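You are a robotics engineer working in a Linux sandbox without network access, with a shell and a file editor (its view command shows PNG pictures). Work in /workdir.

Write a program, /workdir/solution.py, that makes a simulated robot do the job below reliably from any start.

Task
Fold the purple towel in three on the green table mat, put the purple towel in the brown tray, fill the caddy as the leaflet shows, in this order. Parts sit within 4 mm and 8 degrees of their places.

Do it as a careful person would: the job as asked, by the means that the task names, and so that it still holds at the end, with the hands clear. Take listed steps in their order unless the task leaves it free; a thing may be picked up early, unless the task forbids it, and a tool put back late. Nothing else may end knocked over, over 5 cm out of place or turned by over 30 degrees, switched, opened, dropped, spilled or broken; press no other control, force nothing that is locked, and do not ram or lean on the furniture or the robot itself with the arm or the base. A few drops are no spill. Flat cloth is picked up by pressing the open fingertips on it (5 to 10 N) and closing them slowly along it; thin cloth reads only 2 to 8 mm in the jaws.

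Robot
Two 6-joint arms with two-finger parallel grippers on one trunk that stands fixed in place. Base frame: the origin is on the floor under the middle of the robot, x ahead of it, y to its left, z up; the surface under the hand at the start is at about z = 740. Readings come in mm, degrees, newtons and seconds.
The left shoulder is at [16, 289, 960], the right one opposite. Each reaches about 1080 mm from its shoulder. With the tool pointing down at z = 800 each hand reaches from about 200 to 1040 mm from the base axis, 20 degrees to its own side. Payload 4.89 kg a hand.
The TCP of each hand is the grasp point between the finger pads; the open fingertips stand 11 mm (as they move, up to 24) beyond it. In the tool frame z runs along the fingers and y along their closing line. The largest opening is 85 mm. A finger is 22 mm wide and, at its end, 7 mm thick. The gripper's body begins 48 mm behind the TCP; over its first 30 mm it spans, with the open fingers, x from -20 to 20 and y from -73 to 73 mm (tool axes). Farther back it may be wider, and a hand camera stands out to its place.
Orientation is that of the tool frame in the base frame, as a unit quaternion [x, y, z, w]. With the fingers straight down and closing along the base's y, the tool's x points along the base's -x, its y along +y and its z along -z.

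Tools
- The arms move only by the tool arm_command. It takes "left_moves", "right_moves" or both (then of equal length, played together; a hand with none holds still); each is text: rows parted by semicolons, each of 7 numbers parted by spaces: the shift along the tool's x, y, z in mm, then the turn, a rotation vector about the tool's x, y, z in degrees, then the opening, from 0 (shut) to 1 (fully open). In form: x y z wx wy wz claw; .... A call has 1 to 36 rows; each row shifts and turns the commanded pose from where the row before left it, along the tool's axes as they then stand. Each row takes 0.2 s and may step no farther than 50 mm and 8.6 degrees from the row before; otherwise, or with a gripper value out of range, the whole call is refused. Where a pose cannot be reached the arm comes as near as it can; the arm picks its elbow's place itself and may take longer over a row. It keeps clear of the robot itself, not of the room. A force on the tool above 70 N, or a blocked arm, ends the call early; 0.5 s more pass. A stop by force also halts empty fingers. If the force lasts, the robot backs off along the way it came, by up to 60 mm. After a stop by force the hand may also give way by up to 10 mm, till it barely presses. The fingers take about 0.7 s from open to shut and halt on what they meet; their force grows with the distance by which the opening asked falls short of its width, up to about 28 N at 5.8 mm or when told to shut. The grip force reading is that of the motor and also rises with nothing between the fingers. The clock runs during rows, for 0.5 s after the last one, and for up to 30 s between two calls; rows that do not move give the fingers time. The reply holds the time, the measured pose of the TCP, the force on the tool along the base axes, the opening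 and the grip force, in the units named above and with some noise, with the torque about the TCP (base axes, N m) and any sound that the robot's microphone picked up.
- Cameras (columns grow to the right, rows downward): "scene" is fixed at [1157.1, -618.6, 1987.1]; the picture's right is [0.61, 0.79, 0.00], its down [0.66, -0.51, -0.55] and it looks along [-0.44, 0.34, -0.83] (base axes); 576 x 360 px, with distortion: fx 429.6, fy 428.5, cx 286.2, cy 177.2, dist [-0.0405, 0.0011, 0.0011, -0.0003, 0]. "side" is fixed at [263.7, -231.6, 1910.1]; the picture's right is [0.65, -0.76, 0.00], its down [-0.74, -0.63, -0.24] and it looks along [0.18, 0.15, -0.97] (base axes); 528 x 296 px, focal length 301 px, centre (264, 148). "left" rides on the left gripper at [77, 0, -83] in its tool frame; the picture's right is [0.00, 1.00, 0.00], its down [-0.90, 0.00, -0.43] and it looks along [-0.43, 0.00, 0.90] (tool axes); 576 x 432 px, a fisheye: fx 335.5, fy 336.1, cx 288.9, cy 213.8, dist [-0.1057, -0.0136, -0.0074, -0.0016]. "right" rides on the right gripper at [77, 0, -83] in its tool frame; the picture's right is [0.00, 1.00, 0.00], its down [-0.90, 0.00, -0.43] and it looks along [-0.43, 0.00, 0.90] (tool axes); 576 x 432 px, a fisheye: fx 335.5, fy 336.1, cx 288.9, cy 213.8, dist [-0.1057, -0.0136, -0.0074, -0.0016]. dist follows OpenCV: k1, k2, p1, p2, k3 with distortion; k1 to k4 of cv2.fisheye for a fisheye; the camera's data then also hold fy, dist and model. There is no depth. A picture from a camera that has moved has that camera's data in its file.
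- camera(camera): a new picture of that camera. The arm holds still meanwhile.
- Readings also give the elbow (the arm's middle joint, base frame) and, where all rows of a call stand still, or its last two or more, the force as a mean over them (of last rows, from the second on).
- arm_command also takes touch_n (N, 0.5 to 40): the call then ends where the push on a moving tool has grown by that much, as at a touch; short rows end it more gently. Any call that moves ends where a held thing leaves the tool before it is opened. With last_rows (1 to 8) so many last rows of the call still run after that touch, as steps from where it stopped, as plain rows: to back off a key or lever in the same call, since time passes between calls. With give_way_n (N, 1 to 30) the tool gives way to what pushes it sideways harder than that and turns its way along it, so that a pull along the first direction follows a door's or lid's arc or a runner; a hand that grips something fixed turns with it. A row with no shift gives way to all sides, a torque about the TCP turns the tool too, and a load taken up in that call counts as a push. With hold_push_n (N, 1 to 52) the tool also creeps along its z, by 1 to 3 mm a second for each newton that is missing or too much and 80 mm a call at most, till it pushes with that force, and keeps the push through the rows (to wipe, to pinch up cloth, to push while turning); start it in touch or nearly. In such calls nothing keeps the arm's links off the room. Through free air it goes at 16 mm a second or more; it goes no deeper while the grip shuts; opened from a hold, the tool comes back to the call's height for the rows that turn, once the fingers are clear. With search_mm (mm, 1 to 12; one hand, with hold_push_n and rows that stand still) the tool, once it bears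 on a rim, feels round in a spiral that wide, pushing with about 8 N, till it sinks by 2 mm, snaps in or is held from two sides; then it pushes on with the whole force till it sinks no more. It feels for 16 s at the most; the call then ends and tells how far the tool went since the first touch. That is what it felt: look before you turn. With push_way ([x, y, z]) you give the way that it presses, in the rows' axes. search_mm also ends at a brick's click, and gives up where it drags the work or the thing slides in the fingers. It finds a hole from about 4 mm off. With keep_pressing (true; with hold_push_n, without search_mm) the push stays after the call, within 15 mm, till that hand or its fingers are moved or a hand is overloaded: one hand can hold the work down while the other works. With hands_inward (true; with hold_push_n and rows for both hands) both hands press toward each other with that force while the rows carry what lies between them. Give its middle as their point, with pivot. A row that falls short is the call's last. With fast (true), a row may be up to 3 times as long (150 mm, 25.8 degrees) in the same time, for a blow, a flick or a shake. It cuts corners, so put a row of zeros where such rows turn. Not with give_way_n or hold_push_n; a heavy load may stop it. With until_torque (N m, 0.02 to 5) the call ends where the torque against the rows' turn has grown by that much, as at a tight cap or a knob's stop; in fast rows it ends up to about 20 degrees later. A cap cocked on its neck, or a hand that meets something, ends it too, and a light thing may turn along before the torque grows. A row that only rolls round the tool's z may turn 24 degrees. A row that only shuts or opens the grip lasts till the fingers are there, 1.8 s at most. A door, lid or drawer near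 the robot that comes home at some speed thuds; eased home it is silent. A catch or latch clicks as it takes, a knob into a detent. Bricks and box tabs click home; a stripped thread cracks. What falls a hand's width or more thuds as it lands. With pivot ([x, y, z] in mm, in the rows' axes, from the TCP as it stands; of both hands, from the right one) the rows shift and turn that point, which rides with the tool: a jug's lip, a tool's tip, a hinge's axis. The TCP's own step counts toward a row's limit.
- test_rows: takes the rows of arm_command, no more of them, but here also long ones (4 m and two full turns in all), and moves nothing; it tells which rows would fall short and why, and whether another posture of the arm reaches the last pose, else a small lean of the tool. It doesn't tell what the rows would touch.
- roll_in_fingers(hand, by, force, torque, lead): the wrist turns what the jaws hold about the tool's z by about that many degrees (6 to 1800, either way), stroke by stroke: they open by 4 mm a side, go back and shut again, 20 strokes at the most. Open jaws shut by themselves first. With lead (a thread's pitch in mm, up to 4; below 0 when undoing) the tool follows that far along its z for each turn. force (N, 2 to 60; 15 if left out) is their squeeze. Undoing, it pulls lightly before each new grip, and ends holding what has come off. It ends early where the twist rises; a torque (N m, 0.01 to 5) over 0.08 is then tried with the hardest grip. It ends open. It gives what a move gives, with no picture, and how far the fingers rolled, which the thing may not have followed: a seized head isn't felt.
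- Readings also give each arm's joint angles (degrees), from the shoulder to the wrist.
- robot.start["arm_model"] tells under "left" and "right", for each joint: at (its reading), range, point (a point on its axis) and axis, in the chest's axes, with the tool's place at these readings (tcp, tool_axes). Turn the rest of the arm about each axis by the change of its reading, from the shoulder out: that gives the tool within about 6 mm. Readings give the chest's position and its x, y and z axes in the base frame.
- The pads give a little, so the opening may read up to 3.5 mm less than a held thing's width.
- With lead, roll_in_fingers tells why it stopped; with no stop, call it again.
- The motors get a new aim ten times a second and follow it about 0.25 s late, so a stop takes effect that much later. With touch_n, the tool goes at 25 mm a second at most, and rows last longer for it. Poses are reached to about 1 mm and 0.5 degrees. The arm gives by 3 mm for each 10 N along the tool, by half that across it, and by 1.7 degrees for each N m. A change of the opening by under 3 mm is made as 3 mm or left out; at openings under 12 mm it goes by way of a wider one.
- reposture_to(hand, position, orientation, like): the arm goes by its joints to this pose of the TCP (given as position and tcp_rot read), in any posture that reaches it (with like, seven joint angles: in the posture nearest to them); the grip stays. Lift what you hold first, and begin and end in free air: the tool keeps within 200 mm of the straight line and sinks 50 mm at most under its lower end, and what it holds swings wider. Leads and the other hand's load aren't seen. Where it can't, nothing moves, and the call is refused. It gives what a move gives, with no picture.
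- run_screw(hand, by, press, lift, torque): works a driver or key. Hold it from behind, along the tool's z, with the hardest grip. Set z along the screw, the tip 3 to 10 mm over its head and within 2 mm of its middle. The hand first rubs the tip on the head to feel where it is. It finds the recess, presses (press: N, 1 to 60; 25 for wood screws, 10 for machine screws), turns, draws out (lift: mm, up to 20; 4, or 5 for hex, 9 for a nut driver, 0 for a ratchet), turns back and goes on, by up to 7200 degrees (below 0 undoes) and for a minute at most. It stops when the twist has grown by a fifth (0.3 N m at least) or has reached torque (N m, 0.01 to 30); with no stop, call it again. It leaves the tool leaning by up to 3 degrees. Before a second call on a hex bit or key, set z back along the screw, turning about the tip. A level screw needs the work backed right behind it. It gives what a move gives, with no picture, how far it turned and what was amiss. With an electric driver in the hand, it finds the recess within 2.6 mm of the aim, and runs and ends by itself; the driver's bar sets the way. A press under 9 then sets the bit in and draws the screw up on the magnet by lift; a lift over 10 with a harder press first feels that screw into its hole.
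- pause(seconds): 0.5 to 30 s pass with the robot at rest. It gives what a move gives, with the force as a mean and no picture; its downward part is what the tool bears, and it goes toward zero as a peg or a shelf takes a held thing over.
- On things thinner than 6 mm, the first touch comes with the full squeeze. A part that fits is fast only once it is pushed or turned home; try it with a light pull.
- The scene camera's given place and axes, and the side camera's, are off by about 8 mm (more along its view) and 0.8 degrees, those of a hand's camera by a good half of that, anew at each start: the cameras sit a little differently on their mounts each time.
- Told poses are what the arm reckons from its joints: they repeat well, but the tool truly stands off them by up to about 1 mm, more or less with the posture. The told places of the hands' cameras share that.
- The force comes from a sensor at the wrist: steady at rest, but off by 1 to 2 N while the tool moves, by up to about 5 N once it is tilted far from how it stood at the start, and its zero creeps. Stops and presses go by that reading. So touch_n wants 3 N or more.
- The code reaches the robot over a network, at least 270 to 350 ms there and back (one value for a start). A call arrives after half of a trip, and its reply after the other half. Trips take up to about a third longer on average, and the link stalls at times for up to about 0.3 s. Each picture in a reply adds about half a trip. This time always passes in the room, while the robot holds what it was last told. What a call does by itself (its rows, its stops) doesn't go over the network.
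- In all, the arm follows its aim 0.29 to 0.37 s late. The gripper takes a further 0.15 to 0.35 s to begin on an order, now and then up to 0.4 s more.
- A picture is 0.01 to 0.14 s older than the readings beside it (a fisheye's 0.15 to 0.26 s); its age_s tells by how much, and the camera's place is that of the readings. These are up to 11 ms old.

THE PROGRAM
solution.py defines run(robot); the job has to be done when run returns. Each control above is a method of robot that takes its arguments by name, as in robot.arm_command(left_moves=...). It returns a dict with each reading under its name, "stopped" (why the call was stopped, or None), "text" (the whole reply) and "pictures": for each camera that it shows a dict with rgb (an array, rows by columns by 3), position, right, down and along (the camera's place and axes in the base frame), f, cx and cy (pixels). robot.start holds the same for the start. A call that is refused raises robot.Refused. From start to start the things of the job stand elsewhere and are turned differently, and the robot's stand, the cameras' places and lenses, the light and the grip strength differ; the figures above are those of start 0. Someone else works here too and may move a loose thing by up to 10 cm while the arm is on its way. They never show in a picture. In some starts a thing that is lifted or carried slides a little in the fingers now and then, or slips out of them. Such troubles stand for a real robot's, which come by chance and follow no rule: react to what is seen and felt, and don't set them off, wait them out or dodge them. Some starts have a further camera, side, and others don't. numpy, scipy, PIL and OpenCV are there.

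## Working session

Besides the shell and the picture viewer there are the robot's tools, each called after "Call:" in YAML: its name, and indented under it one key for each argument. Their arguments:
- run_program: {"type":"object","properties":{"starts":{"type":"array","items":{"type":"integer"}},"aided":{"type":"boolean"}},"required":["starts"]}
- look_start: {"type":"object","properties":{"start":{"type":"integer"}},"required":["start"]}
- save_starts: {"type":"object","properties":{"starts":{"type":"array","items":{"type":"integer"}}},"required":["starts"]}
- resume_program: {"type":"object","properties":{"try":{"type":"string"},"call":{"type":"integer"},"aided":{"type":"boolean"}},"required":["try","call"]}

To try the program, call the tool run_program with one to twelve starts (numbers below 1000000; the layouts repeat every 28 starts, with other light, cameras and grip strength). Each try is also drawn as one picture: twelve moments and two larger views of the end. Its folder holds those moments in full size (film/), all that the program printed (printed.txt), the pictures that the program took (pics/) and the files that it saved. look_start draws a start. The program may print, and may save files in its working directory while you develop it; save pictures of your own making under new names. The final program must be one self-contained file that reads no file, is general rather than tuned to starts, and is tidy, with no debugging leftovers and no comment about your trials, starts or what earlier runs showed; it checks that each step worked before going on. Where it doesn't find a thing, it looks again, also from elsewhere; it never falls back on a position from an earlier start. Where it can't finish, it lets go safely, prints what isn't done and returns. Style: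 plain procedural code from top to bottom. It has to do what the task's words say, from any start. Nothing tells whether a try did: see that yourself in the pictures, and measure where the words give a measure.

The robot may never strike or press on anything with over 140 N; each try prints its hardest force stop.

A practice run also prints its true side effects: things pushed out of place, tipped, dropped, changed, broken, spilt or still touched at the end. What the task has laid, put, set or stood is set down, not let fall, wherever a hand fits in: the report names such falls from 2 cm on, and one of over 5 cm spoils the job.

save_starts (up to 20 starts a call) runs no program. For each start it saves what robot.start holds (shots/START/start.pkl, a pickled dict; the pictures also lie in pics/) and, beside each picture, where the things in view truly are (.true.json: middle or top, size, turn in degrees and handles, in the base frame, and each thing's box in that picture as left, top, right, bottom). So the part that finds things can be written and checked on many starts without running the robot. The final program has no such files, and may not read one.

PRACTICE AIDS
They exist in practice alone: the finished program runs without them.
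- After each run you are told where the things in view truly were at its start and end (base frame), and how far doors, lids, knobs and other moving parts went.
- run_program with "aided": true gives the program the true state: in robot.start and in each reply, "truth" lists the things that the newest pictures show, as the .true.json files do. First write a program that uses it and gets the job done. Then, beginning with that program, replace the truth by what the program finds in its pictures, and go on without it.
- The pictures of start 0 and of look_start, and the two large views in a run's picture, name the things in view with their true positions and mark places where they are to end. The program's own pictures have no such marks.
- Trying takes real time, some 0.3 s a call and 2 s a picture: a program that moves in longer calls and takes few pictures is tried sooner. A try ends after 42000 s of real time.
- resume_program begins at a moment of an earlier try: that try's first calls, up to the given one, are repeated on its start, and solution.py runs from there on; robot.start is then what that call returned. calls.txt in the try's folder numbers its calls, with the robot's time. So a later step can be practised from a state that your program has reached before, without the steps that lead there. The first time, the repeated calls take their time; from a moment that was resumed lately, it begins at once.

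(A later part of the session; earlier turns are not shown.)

View /tmp/m.png

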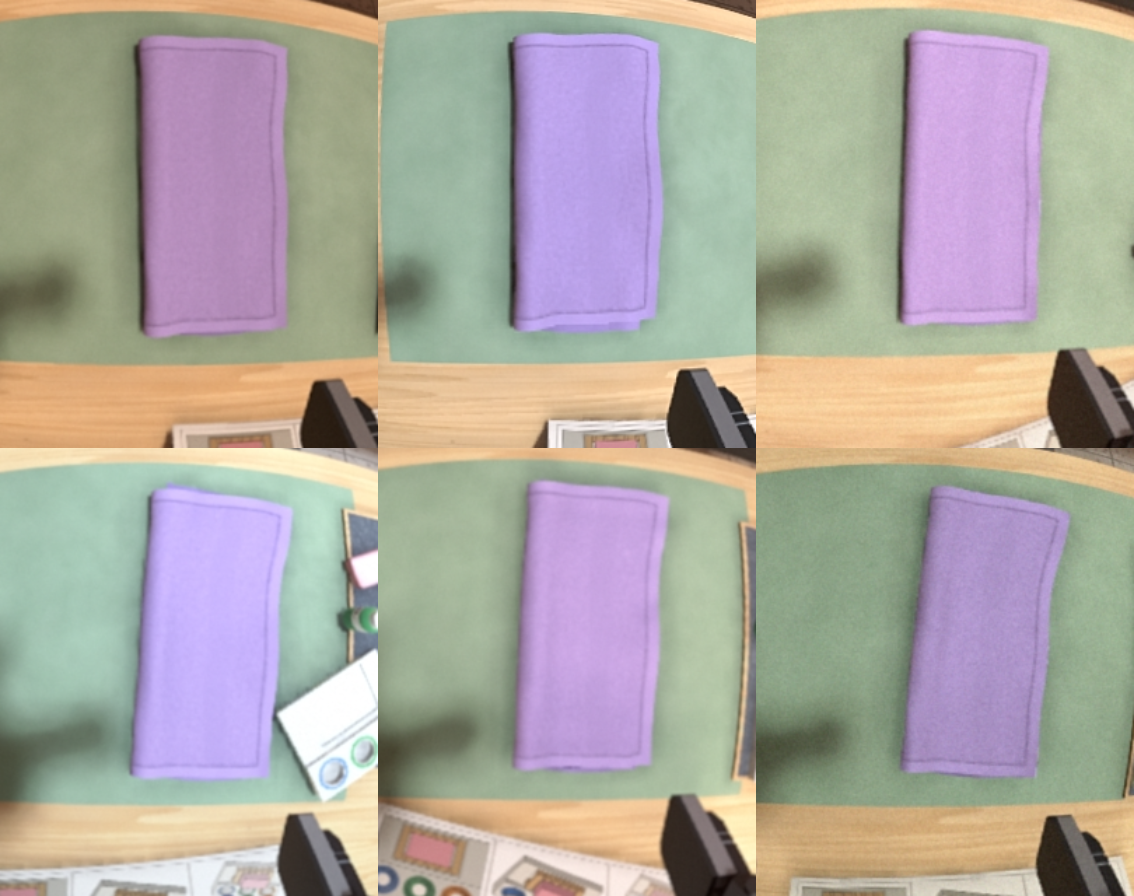

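```bash
cd /workdir && ls runs | tail -20 && ls runs/085_start4056 && cat runs/085_start4056/printed.txt | head -80; cat runs/085_start4056/log.txt | head -120
```

```text
077_start4230
077_start4259
077_start4288
077_start4317
077_start4346
078_start4143
079_start4143
080_start4143
081_start4143
082_start4143
083_start16
083_start27
083_start4143
084_start4143
085_start16
085_start4056
085_start4143
085_start4201
085_start4317
085_start4346
calls.txt
film
film.png
log.txt
pics
printed.txt
solution.py
v001.pkl
v002.pkl
v003.pkl
v004.pkl
v005.pkl
v006.pkl
v007.pkl
v008.pkl
v009.pkl
v010.pkl
v011.pkl
v012.pkl
v013.pkl
v014.pkl
v015.pkl
v016.pkl
v017.pkl
v018.pkl
v019.pkl
v020.pkl
v021.pkl
v022.pkl
v023.pkl
v024.pkl
v025.pkl
v026.pkl
v027.pkl
v028.pkl
v029.pkl
v030.pkl
v031.pkl
v032.pkl
v033.pkl
v034.pkl
v035.pkl
v036.pkl
v037.pkl
v038.pkl
v039.pkl
v040.pkl
v041.pkl
v042.pkl
v043.pkl
v044.pkl
v045.pkl
v046.pkl
v047.pkl
v048.pkl
v049.pkl
v050.pkl
v051.pkl
   t=2.9 l [440.2 461.4 999.9] e [ 0.2 -0.5 -0.1] F [-0.4 -0.1  0. ] w 85.1   
   t=4.9 r [ 606.  -109.7 1112.4] e [-0.3 -0.4 -0.4] F [0.1 0.5 0.4] w 85.1   
calibrate right 0.79 [ 1.1 -0.4  2.5  0.   0.   0. ]
   view 1 right [0.0]
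TOWEL seen [ 554.7 -107.6] yaw -1.03 [309.4 456.2] fill 0.91
TOWEL true [[399, -333, 744], [697, -336, 743], [705, 106, 745], [407, 109, 743]] hull [[407, 109], [399, -333], [697, -336], [705, 106]] 745.0 1.0
   t=8.7 r [ 602.5 -486.  1122.4] e [-0.  -0.4 -0.4] F [0.3 0.9 0.1] w 85.1   
calibrate right 0.57 [ 1.1 -0.4  2.5  0.   0.   0. ]
   view 2 right [0.01]
   detect tray [(0.91, 1.0), (0.9, 1.0), (0.91, 1.0), (0.91, 1.0)]
   found tray [ 555.2 -538.6  754. ] tilt 0.02 yaw 0.17 ERR [ 0.2 -4.6  0. ] dtilt 0.02 dyaw 0.17
   t=11.9 r [ 440.2 -462.  1000.3] e [0.2 0.1 0.3] F [-0.2  0.2  0.1] w 85.1   
   t=15.5 l [ 540.2  200.4 1042.5] e [-0.6 -0.1 -0.3] F [-0.2  0.7  0.1] w 85.1   
calibrate left 0.83 [5.8 1.9 0.7 0.  0.  0. ]
   view 3 left [0.0]
   t=19.8 l [ 587.8  235.9 1032. ] e [ 0.2  0.1 -0.2] F [ 0.3 -0.1  0.9] w 85.1   
   view 4 left [0.01]
   t=23.6 l [ 547.1  249.3 1045.5] e [ 0.4  0.1 -0.4] F [ 0.8  0.3 -0.6] w 85.1   
   view 5 left [0.02]
   detect caddy [(0.87, 1.0)]
   found caddy [673.4 139.7 757.7] tilt 0.69 yaw 94.76 ERR [-2.6  0.7 -1.3] dtilt 0.69 dyaw -0.24
   t=27.2 l [671.5 146.7 915.1] e [-0.2  0.1 -0.5] F [-0.4  0.5 -0.2] w 85.1   
   view 6 left [0.0]
   t=31.9 l [664.8 127.4 915.5] e [ 0.3  0.5 -0.1] F [ 0.5  0.3 -0.6] w 85.1   
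   view 7 left [0.01]
   caddy again 0.73 [ 0.7 -1.5  0. ]
   found caddy [674.1 138.3 757.7] tilt 0.69 yaw 94.71 ERR [-1.9 -0.7 -1.3] dtilt 0.69 dyaw -0.29
mount [5.93, 1.82, 0.63, -0.07, 0.52, 0.3]
   found caddy [675.9 139.3 759.7] tilt 0.69 yaw 94.65 ERR [-0.1  0.3  0.7] dtilt 0.69 dyaw -0.35
   detect drainer [(0.92, 1.0), (0.72, 0.97), (0.65, 0.91), (0.81, 0.82), (0.76, 1.0), (0.68, 0.88), (0.57, 0.81), (0.72, 0.79)]
   found drainer [444.5 261.7 755. ] tilt 1.07 yaw 132.12 ERR [ 0.5  0.7 -1. ] dtilt 1.07 dyaw -0.88
   detect soap [(0.91, 1.0), (0.91, 0.75), (0.47, 1.0), (0.47, 0.92), (0.23, 0.78), (0.3, 0.78)]
   found soap [559.8 149.5 756.3] tilt 0.11 yaw 121.8 ERR [ 0.8 -0.5 -0.7] dtilt 0.11 dyaw -0.2
   detect green [(0.83, 1.0), (0.32, 1.0), (0.28, 0.92), (0.33, 0.86), (0.21, 0.84)]
   found green [416.6  76.4 780.5] tilt 0.44 yaw 0.6 ERR [-0.4  0.4 -0.5] dtilt -0.56 dyaw 0
   detect blue [(0.91, 1.0), (0.2, 1.0), (0.12, 1.0), (0.24, 0.95), (0.22, 0.91)]
   found blue [525.6 336.7 778. ] tilt 0.6 yaw -0.56 ERR [ 0.6 -0.3  2. ] dtilt 0.6 dyaw 0
   detect orange [(0.95, 1.0), (0.4, 1.0), (0.3, 0.91), (0.28, 0.9), (0.22, 0.89)]
   found orange [545.5  82.7 780.6] tilt 0.6 yaw -14.9 ERR [ 0.5 -0.3 -0.4] dtilt -0.4 dyaw 0
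   detect board [(0.75, 1.0), (0.75, 0.77)]
   found board [587.3 211.1 744.1] tilt 0.01 yaw -179.74 ERR [0.3 0.1 0.1] dtilt 0.01 dyaw 0.26
   t=40.9 l [ 647.3  346.3 1043. ] e [-0.   0.4  0.2] F [-0.4  0.3 -0.2] w 85.1   
   view 8 left [0.01]
   detect box [(0.53, 1.0), (0.41, 1.0), (0.53, 0.91), (0.53, 0.84)]
   found box [677.1 400.7 775. ] tilt 0.0 yaw 174.95 ERR [-0.9 -1.3  0. ] dtilt 0.0 dyaw -0.05
CLEAR ['orange', 'green', 'soap']
PICK orange left (np.float64(10.60806491001983), array([ 0.,  0., -1.]), np.float64(15.100811375247885), (26, 48))
   t=46.0 l [632.7 106.8 875. ] e [-0.   0.5  0. ] F [ 0.2 -0.1  1. ] w 85.1   
   view 9 left [0.01]
   t=48.8 l [567.   89.1 886.4] e [ 0.7  0.8 -0.1] F [-0.2  0.3 -0.7] w 85.1   
   view 10 left [0.03]
   detect orange [(0.9, 1.0), (0.5, 0.71), (0.19, 1.0), (0.16, 1.0), (0.15, 0.97), (0.35, 0.92), (0.9, 0.95)]
   found orange [546.   82.8 780.6] tilt 0.89 yaw -14.68 ERR [ 1.  -0.2 -0.4] dtilt -0.11 dyaw 0
   t=51.7 l [545.2  82.3 874.8] e [ 0.2  0.6 -0.2] F [0.4 0.1 0.3] w 48.5   
   t=52.8 l [545.3  82.3 859.2] e [ 0.2  0.4 -0.3] F [ 0.1 -0.1 -0.1] w 48.5   
   view 11 left [0.03]
   last look 0.93 [-0.1 -0.1  0. ]
   t=58.7 l [546.   82.8 797.2] e [ 0.2  0.2 -0.9] F [-0.4  0.2  0.3] w 48.5 {'touch_n': 5}  
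   t=62.2 l [546.   82.8 797.2] e [ 0.2  0.2 -0.9] F [-0.4  0.2  0. ] w 25.5   
PLACE orange False [470.6 158.6 748.1] [-0. -0. -1.] 29.97
   t=64.5 l [471.3 159.  828. ] e [ 0.5  0.3 -0.7] F [-0.1 -0.2 -0.5] w 25.5   
   view 12 left [0.01]
   in hand 0.88 [-0.   0.  -0.5] [-0.  -0.3 -0. ]
   felt orange [470.9 158.9 811.2] tilt 0.34 yaw -0.17 ERR [ 0.9 -0.1  0.2] dtilt -0.66 dyaw 0
   seen orange [470.7 158.8 811.7] tilt 0.53 yaw -0.17 ERR [ 0.7 -0.2  0.7] dtilt -0.47 dyaw 0
   t=68.2 l [470.9 158.9 808. ] e [0.1 0.2 0.3] F [-0.3  0.2  0. ] w 25.5   
   t=70.3 l [471.3 158.8 800.6] e [0.5 0.1 8.9] F [-0.5  0.4 -0.1] w 25.5 {'touch_n': 4} stopped in row 6 (left hand): the force on the tool changed by as much as was asked; the c 
   set down True -0.13
   t=72.8 l [471.3 158.8 800.6] e [ 0.   0.  -0.2] F [-0.3  0.6  0.4] w 25.5   
   t=76.3 l [470.4 159.3 874.9] e [-0.6  0.6 -0.1] F [ 0.1  0.  -0.3] w 36.3   
CLEAR ['green', 'soap']
PICK green left (np.float64(8.247981213157695), array([-0., -0., -1.]), np.float64(-14.400234835528808), (26, 48))
   t=79.0 l [503.9  53.9 874.9] e [-0.2 -0.  -0.1] F [-0.2  0.3  1.2] w 85.1   
   view 13 left [0.0]
   t=81.7 l [437.3  71.7 887.2] e [-0.1  0.6  0.9] F [ 0.1  0.6 -0.9] w 85.1   
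   view 14 left [0.0]
   detect green [(0.85, 1.0), (0.85, 0.63), (0.24, 1.0), (0.2, 1.0), (0.2, 0.96), (0.15, 0.94), (0.85, 0.95)]
   found green [417.2  76.2 780.4] tilt 0.63 yaw -0.2 ERR [ 0.2  0.2 -0.6] dtilt -0.37 dyaw 0
   t=84.3 l [417.   75.9 875.9] e [-0.9  0.5  0.9] F [ 0.2  0.2 -0.3] w 48.1   
   t=85.4 l [417.   76.  859.7] e [-0.7  0.5  0.3] F [-0.3  0.3 -0.1] w 48.1   
   view 15 left [0.0]
   last look 0.92 [-0.2  0.1  0. ]
   t=91.3 l [418.4  75.8 798.4] e [ 1.1 -0.2  0.5] F [-0.1  0.4  0. ] w 48.1 {'touch_n': 5}  
   t=94.8 l [418.4  75.8 798.4] e [ 1.1 -0.2  0.5] F [-0.1  0.3  0. ] w 25.9   
PLACE green False [561.1 250.  748.1] [-0.  0. -1.] -14.98
   t=98.4 l [563.8 249.7 829.8] e [ 1.6 -0.  -0.3] F [-0.4  0.2 -0.5] w 25.9   
   view 16 left [0.01]
   in hand 0.88 [-0.2 -0.  -0.7] [-0.  -0.6 -0. ]
   felt green [562.5 249.6 811.4] tilt 0.15 yaw -0.31 ERR [ 0.5 -0.4 -0.6] dtilt -0.85 dyaw 0
   seen green [562.4 249.6 812.1] tilt 0.72 yaw -0.31 ERR [ 0.4 -0.4  0.1] dtilt -0.28 dyaw 0
   t=102.2 l [561.9 250.3 809.5] e [-0.3  0.6  0.4] F [ 0.1  0.3 -0.2] w 25.9   
   t=104.3 l [562.2 250.5 801.5] e [-0.   0.8  8.4] F [ 0.6  0.1 -0.4] w 25.9 {'touch_n': 4} stopped in row 6 (left hand): the force on the tool changed by as much as was asked; the c 
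   set down True -0.57
   t=106.7 l [562.2 250.5 801.5] e [ 0.   0.  -0.2] F [ 0.1  0.7 -0.2] w 25.9   
   t=109.8 l [561.9 250.4 875.4] e [-0.3 -0.2  0.4] F [ 0.   0.4 -0.3] w 36.3   
CLEAR ['soap']
PICK soap left (np.float64(13.855710948206953), array([-0., -0., -1.]), np.float64(-58.19638685258692), (36, 58))
   t=112.6 l [610.9  65.8 874.9] e [-0.4 -0.5 -0.1] F [-0.9  0.7  1. ] w 85.1   
   view 17 left [0.01]
   t=115.3 l [568.5 134.5 875. ] e [-0.3 -0.5  0. ] F [ 0.2 -0.1 -0.2] w 85.1   
   view 18 left [0.05]
   detect soap [(1.0, 1.0), (0.27, 0.66), (0.99, 0.61), (0.51, 1.0), (0.27, 0.69), (0.38, 0.68), (0.24, 0.6), (1.0, 0.95)]
   found soap [559.7 149.3 759.5] tilt 0.2 yaw 121.73 ERR [ 0.7 -0.7  2.5] dtilt 0.2 dyaw -0.27
   t=118.1 l [560.1 148.8 875.4] e [-0.  -0.7  0.4] F [-0.1  0.   0.3] w 58.1   
   t=120.0 l [559.6 149.1 809.8] e [-0.3 -0.3 -0.2] F [-0.2  0.2 -0.1] w 58.1   
   view 19 left [0.03]
   last look 0.97 [-0.3  0.8  0. ]
   t=124.7 l [560.2 149.5 778.9] e [0.4 0.1 0.2] F [-0.3  0.4 -0.1] w 58.1 {'touch_n': 5}  
   t=128.1 l [560.  149.5 779.1] e [0.2 0.1 0.4] F [0.5 0.3 1.7] w 35.9   
PLACE soap False [548.5 172.  748.1] [ 0.  0. -1.] -120.0
   t=131.3 l [548.9 172.1 805.1] e [ 0.4  0.1 -0.1] F [ 0.   0.7 -0.7] w 35.9   
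   view 20 left [0.07]
   in hand 0.94 [ 0.7 -0.1  1. ] [-0.   0.1  0. ]
   felt soap [548.9 172.1 785.5] tilt 0.14 yaw 60.0 ERR [-0.1  0.1  1.5] dtilt 0.14 dyaw 0.0
   seen soap [549.1 172.8 784.5] tilt 0.19 yaw 60.0 ERR [0.1 0.8 0.5] dtilt 0.19 dyaw 0.0
   t=134.9 l [548.2 171.2 785.2] e [-0.  -0.1  0. ] F [-0.1  0.5 -0.4] w 35.9   
   t=137.0 l [548.8 170.9 778.9] e [ 0.6 -0.4  9.7] F [-0.3  0.3  0.3] w 35.9 {'touch_n': 4} stopped in row 6 (left hand): the force on the tool changed by as much as was asked; the c 
   set down True 0.7
   t=139.4 l [548.8 170.9 778.9] e [ 0.   0.  -0.2] F [-0.3  0.6  0.3] w 35.9   
   t=143.2 l [548.1 170.2 875. ] e [-0.5  0.1  0. ] F [-0.2  0.4  0.3] w 45.5   
```

```bash
cd /workdir && cat src/p7_towel.py
```

```text
# ---------------------------------------------------------------- seeing the towel
# The towel is a mask over a grid on the table. Its frame has x away from the robot and y along it to the left.

CELL = 2.0
PLANE = np.dstack(np.meshgrid(np.arange(100, 950, CELL), np.arange(-900, 500, CELL), [TABLE], indexing="ij"))


def square(size):
    return np.ones((int(size / CELL) + 1,) * 2, np.uint8)


def purple_patch(views, height):
    """The largest purple patch at a height over the table, and the points of its rim that are out of sight."""
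    purple = np.fmax.reduce([sample(view, "purple", PLANE + height * UP) for view in views])
    mask = cv2.morphologyEx((purple > 0.5).astype(np.uint8), cv2.MORPH_CLOSE, square(8))
    _, labels, stats, _ = cv2.connectedComponentsWithStats(cv2.morphologyEx(mask, cv2.MORPH_OPEN, square(8)))
    patch = (labels == 1 + np.r_[stats[1:, cv2.CC_STAT_AREA], 0].argmax()).astype(np.uint8)
    return patch, PLANE[(cv2.dilate(patch, square(8)) > patch) & np.isnan(purple)]


def cloth():
    return PLANE[state["towel"] > 0]


def towel_frame():
    """The pose of the smallest rectangle round the towel, and its size along that pose's x and y."""
    centre, _, yaw = cv2.minAreaRect(cloth()[:, :2].astype(np.float32))
    frame = at_height(centre, TABLE), turn(((yaw + 45) % 90 - 45) * UP)
    return frame, np.ptp(placed(inverse(frame), cloth()), axis=0)[:2] + CELL


def towel_views(target):
    """The right camera's view down on the towel, and the left one's too if that is overexposed."""
    make_way("right")
    views = look("right", target, 470, 0, -12)
    if all(burnt_out(view) > 0.1 for view in views):
        make_way("left")
        views += look("left", target, 470, 0, -12)
        make_way("right")
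    return views


def see_towel(height=7, target=None):
    """Look down on the towel till all of it has been seen. Returns its frame and size."""
    target = towel_frame()[0][0] if target is None else target
    elsewhere, views = iter(grid([430, 680], [-150, -520, 200], [TABLE])), []
    for _ in range(7):
        views += towel_views(target)
        patch, unseen = purple_patch(views, height) if views else (np.zeros(1), [])
        if patch.sum() * CELL ** 2 < 15000:
            target = next(elsewhere, target)
        elif len(unseen) > 20:
            target = (unseen.mean(0) + PLANE[patch > 0].mean(0)) / 2
        else:
            state["towel"] = patch
            log_towel()  #DEV
            return towel_frame()
    require(False, "the towel was not found")


def towel_unmoved(hand, height):
    """Whether the cloth round a hand lies as it was last seen."""
    purple = sample(picture(hand), "purple", PLANE + height * UP)
    inside, near = cv2.erode(state["towel"], square(28)) > 0, cv2.dilate(state["towel"], square(28)) > 0
    changed = ((purple < 0.3) & inside) | ((purple > 0.7) & ~near)
    area = (np.linalg.norm((PLANE[changed] - aim(hand)[0])[:, :2], axis=1) < 115).sum() * CELL ** 2
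    log("   changed area", area)  #DEV
    return area < 1300


def corner_holds(frame, side):
    """Where the left and right hand pinch the near and far corner of one end (1 left, -1 right), as rows x, y."""
    x, y, _ = placed(inverse(frame), cloth()).T
    holds = []
    for outward in (-1, 1):
        corner = (1.3 * outward * x + side * y).argmax()
        across = outward * (np.max(outward * x[abs(y - y[corner] + 20 * side) < 10]) - 22)
        holds.append((across, side * (np.max(side * y[abs(x - across) < 4]) - PINCH_INSET)))
    return np.array(holds).T


# ---------------------------------------------------------------- folding

PINCH_OPENING, PINCH_HEIGHT = 40.0, 29.0
PINCH_INSET = 17.0  # from the hem; a broader strip beyond the pinch would stay turned back


def pair(frame, xs, ys, z, lean=0.0):
    """Poses of both hands over the towel; a positive lean tips their tops to the right."""
    return {hand: compose(frame, (np.array([x, y, z]), turn([lean, 0, 0]) @ down()))
            for hand, x, y in zip(HANDS, xs, np.broadcast_to(ys, 2))}


def together(*pairs, opening=None, rows=1):
    return {hand: [to(*within_reach(hand, *poses[hand]), opening, rows) for poses in pairs] for hand in HANDS}


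def both(*waypoints):
    return dict.fromkeys(HANDS, waypoints)


def hands_over(frame, xs, ys):
    above = {hand: (*pose, PINCH_OPENING) for hand, pose in pair(frame, xs, ys, CLEAR - TABLE).items()}
    if travel(above):
        require(rest_both() and not travel(above), "the hands do not get to the towel")


def hold_seen_closely(hand, frame, x, y, side):
    """The y of a corner's hold, corrected by where the hand above it sees the hem."""
    outward = np.arange(-2, 38, 0.5)
    purple = sample(picture(hand), "purple", placed(frame, grid(x + np.arange(-10, 11, 4), y + side * outward, [5])))
    profile = purple.reshape(-1, len(outward)).mean(0)
    log("   hem", hand, outward[(profile < 0.5).argmax()], profile[[0, -1]])  #DEV
    return y + side * (outward[(profile < 0.5).argmax()] - PINCH_INSET) if profile[0] > 0.5 > profile[-1] else y


def raise_hands(opening=None):
    move({hand: [to(p + 3 * UP, opening=opening, rows=3), to(rows=2), to(*within_reach(hand, at_height(p, CLEAR), R))]
          for hand, (p, R, _) in state["aim"].items()}, 30)
    state["held"] = dict.fromkeys(HANDS)


def touch_cloth(frame, xs, ys):
    """Bring both hands' fingertips down to the cloth. True if it lies there as it was seen; if not, they rise again.

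    Where they meet something above the cloth, the things beside the towel are looked for anew.
    """
    stopped = (move(together(pair(frame, xs, ys, PINCH_HEIGHT + 25), pair(frame, xs, ys, PINCH_HEIGHT + 22)), 20)
               or move(together(pair(frame, xs, ys, PINCH_HEIGHT + 1)), 5, touch_n=4))
    early = min(measured(hand)[0][2] for hand in HANDS) > TABLE + PINCH_HEIGHT + 12
    if not early and "blocked" not in (stopped or "") and towel_unmoved("right", 5):
        return True
    raise_hands()
    if early:
        survey(at_height(middle("board"), TABLE))
    return False


def clear_of_things(poses, left_out=()):
    return all(hand_gap(pose, PINCH_OPENING, bodies("board", *left_out)) > 5
               and hand_gap(pose, PINCH_OPENING, bodies(*left_out)) > 1.5 for pose in poses.values())


def has_room(frame, xs, ys, left_out=()):
    """Whether both hands can come down on the towel here."""
    low, high = pair(frame, xs, ys, PINCH_HEIGHT), pair(frame, xs, ys, CLEAR - TABLE)
    return min(arm_room(low), arm_room(high)) > 0 and clear_of_things(low, left_out)


def way_in(frame, xs, ys, side, left_out=()):
    """How far in from an end of the towel the hands first have room."""
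    way = next((s for s in range(0, 250, 5) if has_room(frame, xs, ys - side * s, left_out)), None)
    require(way is not None, "the hands have no room over the towel")
    return way


def slide_towel(side, distance):
    """Press on the towel as near to one end as the hands can go, and slide it toward that end."""
    for _ in range(3):
        frame = towel_frame()[0]
        xs, ys = corner_holds(frame, side)
        free = [y for y in np.min(side * ys) - 25 + np.arange(distance, -250, -5) if has_room(frame, xs, side * y)]
        require(free, "the hands have no room over the towel")
        first = max(free[0] - distance, free[-1])
        log("SLIDE", side, distance, first, free[0])  #DEV
        hands_over(frame, xs, side * first)
        pressed = touch_cloth(frame, xs, side * first)
        if pressed:
            way = side * (free[0] - first) * state["mat"][1][:, 1]
            move({hand: [to(rows=6), to(aim(hand)[0] + way)] for hand in HANDS}, 6, hold_push_n=5)
            raise_hands()
        see_towel()
        if pressed:
            return


def pinch_end(side):
    """Pinch up both corners of one end; after a miss, harder and at another depth. Returns the frame and the holds."""
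    misses = 0
    for _ in range(10):
        frame = towel_frame()[0]
        xs, ys = corner_holds(frame, side)
        lacking = way_in(frame, xs, ys, side)
        log("PINCH", side, xs, ys, lacking)  #DEV
        if lacking:
            slide_towel(-side, lacking + 18)
            continue
        hands_over(frame, xs, ys)
        ys = np.array([hold_seen_closely(hand, frame, x, y, side) for hand, x, y in zip(HANDS, xs, ys)])
        ys -= side * 3 * (misses % 3)
        if touch_cloth(frame, xs, ys):
            force = 7 + misses / 3
            if move(both(to(rows=5), to(opening=0, rows=8), to(rows=2)), hold_push_n=force):
                move(both(to(rows=4)), hold_push_n=force)
            if all(2.2 < width(hand) < 16 for hand in HANDS):
                state["held"] = dict.fromkeys(HANDS, "towel")
                return frame, xs, ys
            misses += 1
            raise_hands(PINCH_OPENING)
        see_towel()
    require(False, "the towel's corners could not be pinched up")


def lay_down(frame, xs, ys):
    """Bring a held end down to the mat, spread the pinches and let go."""
    move(together(pair(frame, xs, ys, PINCH_HEIGHT + 25), pair(frame, xs, ys, PINCH_HEIGHT + 4)), 25)
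    move(together(pair(frame, xs, ys, PINCH_HEIGHT + 1), opening=PINCH_OPENING + 10, rows=8), 25)
    raise_hands()


def lay_over(frame, xs, ys, lean):
    """Let go of an end that has been brought over, and stroke its hem flat with the open fingers."""
    onward, z = -np.sign(lean), PINCH_HEIGHT + 17
    move(both(to(opening=25, rows=3), to(rows=2)))
    ends = [pair(frame, xs, ys + stroke * onward, z) for stroke in (60, 45, 30, 15)]
    end = next((poses for poses in ends if clear_of_things(poses)), ends[-1])
    move(together(pair(frame, xs, ys + 10 * onward, z - 2, 0.75 * lean), end, rows=3), 30)
    raise_hands()


def carry_over(side, third):
    """Fold one end over the middle third in an arc; if a corner slips on the way, take the other one back."""
    frame, xs, ys = pinch_end(side)
    landing = ys.max() - 2 * third + 83 if side > 0 else corner_holds(frame, 1)[1] - 8
    leans = (side * angle for angle in (30, 25, 20, 15))
    lean = next((lean for lean in leans if arm_room(pair(frame, xs, landing - 20 * side, 40, lean)) > 0), side * 10)
    radius = (landing - ys) / 2
    rise = 0.7 * abs(radius.mean())
    arc = [pair(frame, xs, ys + radius * (1 - np.cos(np.pi * s)), PINCH_HEIGHT + 10 * s + rise * np.sin(np.pi * s),
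                lean * s) for s in np.arange(1, 16) / 15]
    log("ARC", side, lean, radius)  #DEV
    move(together(*arc), 30)
    come = np.argmin([np.linalg.norm(poses["right"][0] - aim("right")[0]) for poses in arc])
    if come >= len(arc) - 2:
        move(together(arc[-1]), 30)
        lay_over(frame, xs, landing, lean)
    else:
        move(together(*arc[come::-1]), 25)
        lay_down(frame, xs, ys)


def roomy(frame, xs, y, z):
    """Poses of both hands over the towel, leant or shifted along it as far as the arms need."""
    changes = sorted(itertools.product(range(-40, 41, 5), range(-150, 151, 15)), key=lambda c: abs(c[0]) + abs(c[1]))
    options = (pair(frame, xs, y + shift, z, lean) for lean, shift in changes)
    return next((poses for poses in options if arm_room(poses) > 3), pair(frame, xs, y, z))


def hang_out(side, length):
    """Lift the towel by one end, so that a spoilt fold falls open, and lay it out again in the middle of the mat."""
    frame, xs, ys = pinch_end(side)
    mat, level, end = state["mat"], np.array([-0.5, 0.5]) * np.hypot(np.ptp(xs), np.ptp(ys)), length / 2 - 10
    steps = [(0, length + 25), (-end, length + 25), (-end, length), *np.linspace((70 - end, length - 60), (end, 67), 5)]
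    top, *laying = (roomy(mat, level, side * y, z) for y, z in steps)
    log("HANG", side, length)  #DEV
    if move(together(roomy(frame, xs, ys - 20 * side, 80), top), 20):
        return lay_down(frame, xs, ys)
    if move(together(*laying, rows=4), 20):
        move(together(laying[-1]), 20)
    return lay_down(mat, level, side * end) if has_room(mat, level, side * end) else raise_hands(PINCH_OPENING)


def squareness(side):
    """How far apart the holds at one end are, less what they lie askew."""
    xs, ys = corner_holds(towel_frame()[0], side)
    return np.ptp(xs) - 0.7 * np.ptp(ys)


def lies_square(shortest, longest):
    """Whether the towel was last seen as a full rectangle of such a length."""
    size = towel_frame()[1]
    log("SQUARE?", shortest, longest, size, len(cloth()) * CELL ** 2 / size.prod())  #DEV
    return shortest < size[1] < longest and size.prod() - len(cloth()) * CELL ** 2 < 17 * size.sum()


def fold_in_three(depth, third):
    """Fold in the left end, then the right one. Whenever the towel lies badly, hang it out by its better end."""
    thirds, used = 3, {1: 0, -1: 0}
    for _ in range(18):
        length = towel_frame()[1][1]
        thirds = 3 if length > 2.4 * third else thirds
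        side = 1 if thirds == 3 else -1
        log("STATE", thirds, length, squareness(1), squareness(-1), depth - 74)  #DEV
        if squareness(side) > depth - 74 and length > thirds * third - 60:
            carry_over(side, third)
            see_towel()
            if thirds == 2 and lies_square(third - 35, third + 38):
                return
            if thirds == 3 and lies_square(2 * third - 65, 2 * third + 28):
                thirds, used = 2, {1: 0, -1: 0}
        else:
            end = max((1, -1), key=lambda s: squareness(s) - 20 * used[s] - 30 * (s == side))
            used[end] += 1
            thirds = 3 if end < 0 else thirds
            hang_out(end, 3 * third if thirds == 3 else 2 * third + 25)
            see_towel()
    require(False, "the towel would not lie folded")


def uncover_towel():
    """Take the parts off the towel and out of the hands' way. If one is missing, look under the towel's end."""
    frame, (depth, length) = towel_frame()
    xs, end = np.array([-1, 1]) * (depth / 2 - 22), length / 2 - PINCH_INSET
    lacking = way_in(frame, xs, end, 1, PARTS)
    inward = lacking + 18 * (lacking > 0)
    spread = placed(frame, grid(np.arange(-depth / 2, depth / 2, 5), np.arange(-length / 2, length / 2, 5), [5]))
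    hands = [gripper_points(pose, PINCH_OPENING) for pose in pair(frame, xs, end - inward, PINCH_HEIGHT).values()]
    clear(np.vstack([spread, *hands]))
    missing = [name for name in PARTS if name not in state["things"]]
    if missing:
        see_towel()
        slide_towel(-1, 100)
        for name in missing:
            search(name, placed(frame, np.array([0, end, 0])))
        clear(np.vstack([spread, *hands]))
        see_towel()
        slide_towel(1, max(95 - inward, 20))


def fold_towel():
    views = [make_view(shot, name if name in HANDS else None) for name, shot in state["reply"]["pictures"].items()]
    glimpsed = PLANE[purple_patch(views, 5)[0] > 0]
    centre = glimpsed.mean(0) if len(glimpsed) else PLANE.mean((0, 1))
    state["table end"] = centre[1] - TABLE_END
    mat, (depth, length) = see_towel(5, centre)
    state["mat"], state["table end"] = mat, mat[0][1] - TABLE_END
    find_tray(placed(mat, np.array([0, -length / 2 - 150, 0])))
    survey(placed(mat, np.array([-20, length / 2 + 115, 0])))
    uncover_towel()
    see_towel()
    fold_in_three(depth, length / 3)


# ---------------------------------------------------------------- the towel into the tray

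def find_tray(centre):
    make_way("right")
    views = look("right", centre, 480, 0, -12)
    if not (views and note("tray", detect(views, "tray", centre, (150, 170)))):
        search("tray", centre)
    p, R = state["things"]["tray"]
    return at_height(p, TABLE), turn(((heading(R[:, 0]) + 90) % 180 - 90) * UP)


def along(frame, end, steps):
    """Poses of the right hand from steps (x, height, tilt) on a frame's x axis, mirrored for the near end (-1).

    The tool tilts less, or leans to the left, where the arm needs it.
    """
    changes = sorted(itertools.product(range(-60, 31, 3), range(0, 31, 3)), key=lambda c: abs(c[0]) + 2 * c[1])
    poses = []
    for x, z, tilt in steps:
        options = (compose(frame, (np.array([end * x, 0, z]), turn([-lean, 0, 0]) @ down(0, end * (tilt + change))))
                   for change, lean in changes)
        poses.append(next((pose for pose in options if arm_room({"right": pose}) > 3), None))
    return poses


def through(poses):
    require(all(poses), "the arm has no room to move the folded towel")
    return {"right": [to(*pose) for pose in poses]}


PACKET_OPENING = 75.0
LIFTING = ((95, 110, 25), (15, 240, 55), (15, 325, 60))
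LAYING = ((-130, 325, 60), (-130, 275, 60), (-95, 235, 55), (42, 100, 20), (87, 73, 10))


def pinch_packet(end, force):
    """Take the folded towel by all its layers, at the middle of one end. Returns a frame behind that hold, or None."""
    frame = towel_frame()[0]
    x, y, _ = placed(inverse(frame), cloth()).T
    hold = np.percentile(end * x, 98) - 30
    frame = placed(frame, np.array([end * (hold - 117), np.median(y[abs(end * x - hold) < 10]), 0])), frame[1]
    above, near, touching = along(frame, end, [(117, z, 0) for z in (CLEAR - TABLE, 75, 24)])
    require(above and not travel({"right": (*above, PACKET_OPENING)}), "the hand does not get to the folded towel")
    move(through([near]), 20)
    move(through([touching]), 5, touch_n=5)
    if towel_unmoved("right", 15):
        move({"right": [to(rows=4), to(opening=0, rows=14), to(rows=2)]}, hold_push_n=force)
        if width("right") > 9.5:
            state["held"]["right"] = "towel"
            return frame
    return None


def let_packet_go():
    """Open the fingers along the cloth, which spreads what they had gathered, and raise them."""
    (p, R, _), gathered = aim("right"), max(width("right"), 11)
    spreading = [to(p + (tip_reach(gathered) - tip_reach(opening)) * R[:, 2], opening=opening)
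                 for opening in np.linspace(gathered, 85, 12)]
    move({"right": spreading + [to(rows=2), to(at_height(p, max(CLEAR, p[2])))]}, 30)
    state["held"]["right"] = None


def smooth_packet(tray, end):
    """Stroke the end that was gathered in the fingers outward, to the breadth of the rest."""
    x, y, _ = placed(inverse(tray), cloth()).T
    line = np.percentile(end * x, 98) - 30
    gathered = y[abs(end * x - line) < 10]
    stroke = np.clip((np.ptp(y[end * x < np.median(end * x)]) - np.ptp(gathered)) / 2 + 6, 10, 36)
    log("SMOOTH", np.ptp(gathered), stroke)  #DEV
    for side in (1, -1):
        first = np.max(side * gathered) - 16
        frame = placed(tray, np.array([0, side * first, 0])), tray[1]
        above, near, touching = poses = along(frame, end, [(line, z, 0) for z in (110, 80, 35)])
        if all(poses) and line < 155 and first + stroke < 90 and not travel({"right": (*above, 12.0)}, above[0][2]):
            move(through([near]), 20)
            move(through([touching]), 5, touch_n=4)
            move({"right": [to(rows=4), to(aim("right")[0] + side * stroke * tray[1][:, 1])]}, 5, hold_push_n=5)
            move({"right": [to(at_height(aim("right")[0], above[0][2]))]}, 30)


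def towel_to_tray():
    tray = find_tray(middle("tray"))
    for attempt in range(5):
        end = 1 if np.hypot(*(tray[0] - state["base"]["right"])[:2]) > 535 else -1
        see_towel(15)
        frame = pinch_packet(end, 8 + attempt)
        laying = along(tray, end, LAYING)
        log("CARRY", end, frame and frame[0], laying[0][1][:, 2])  #DEV
        if frame:
            move(through(along(frame, end, LIFTING) + laying[:1] * 8), 30)
        if frame and width("right") > 5:
            picture("right"); log_towel(False); log("HANGS", placed(inverse(tray), np.array(TRUTH["purple towel"]["own_corners"])).astype(int).tolist() if TRUTH else "")  #DEV
            move(through(laying), 20)
            move(through(along(tray, end, [(117, 45, 0)])), 7)
            move({"right": [to(rows=3)]}, hold_push_n=7)
        let_packet_go()
        see_towel(20, at_height(aim("right")[0] - 100 * end * tray[1][:, 0], TABLE))
        tray = find_tray(middle("tray"))
        log("IN TRAY", compose(inverse(tray), towel_frame()[0])[0], placed(inverse(tray), cloth()).min(0), placed(inverse(tray), cloth()).max(0))  #DEV
        if (abs(placed(inverse(tray), cloth())[:, :2]) < (190, 120)).all(1).mean() > 0.9:
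            smooth_packet(tray, end)
            see_towel(20); log("SHAPE")  #DEV
            return
    require(False, "the towel does not lie in the tray")
```

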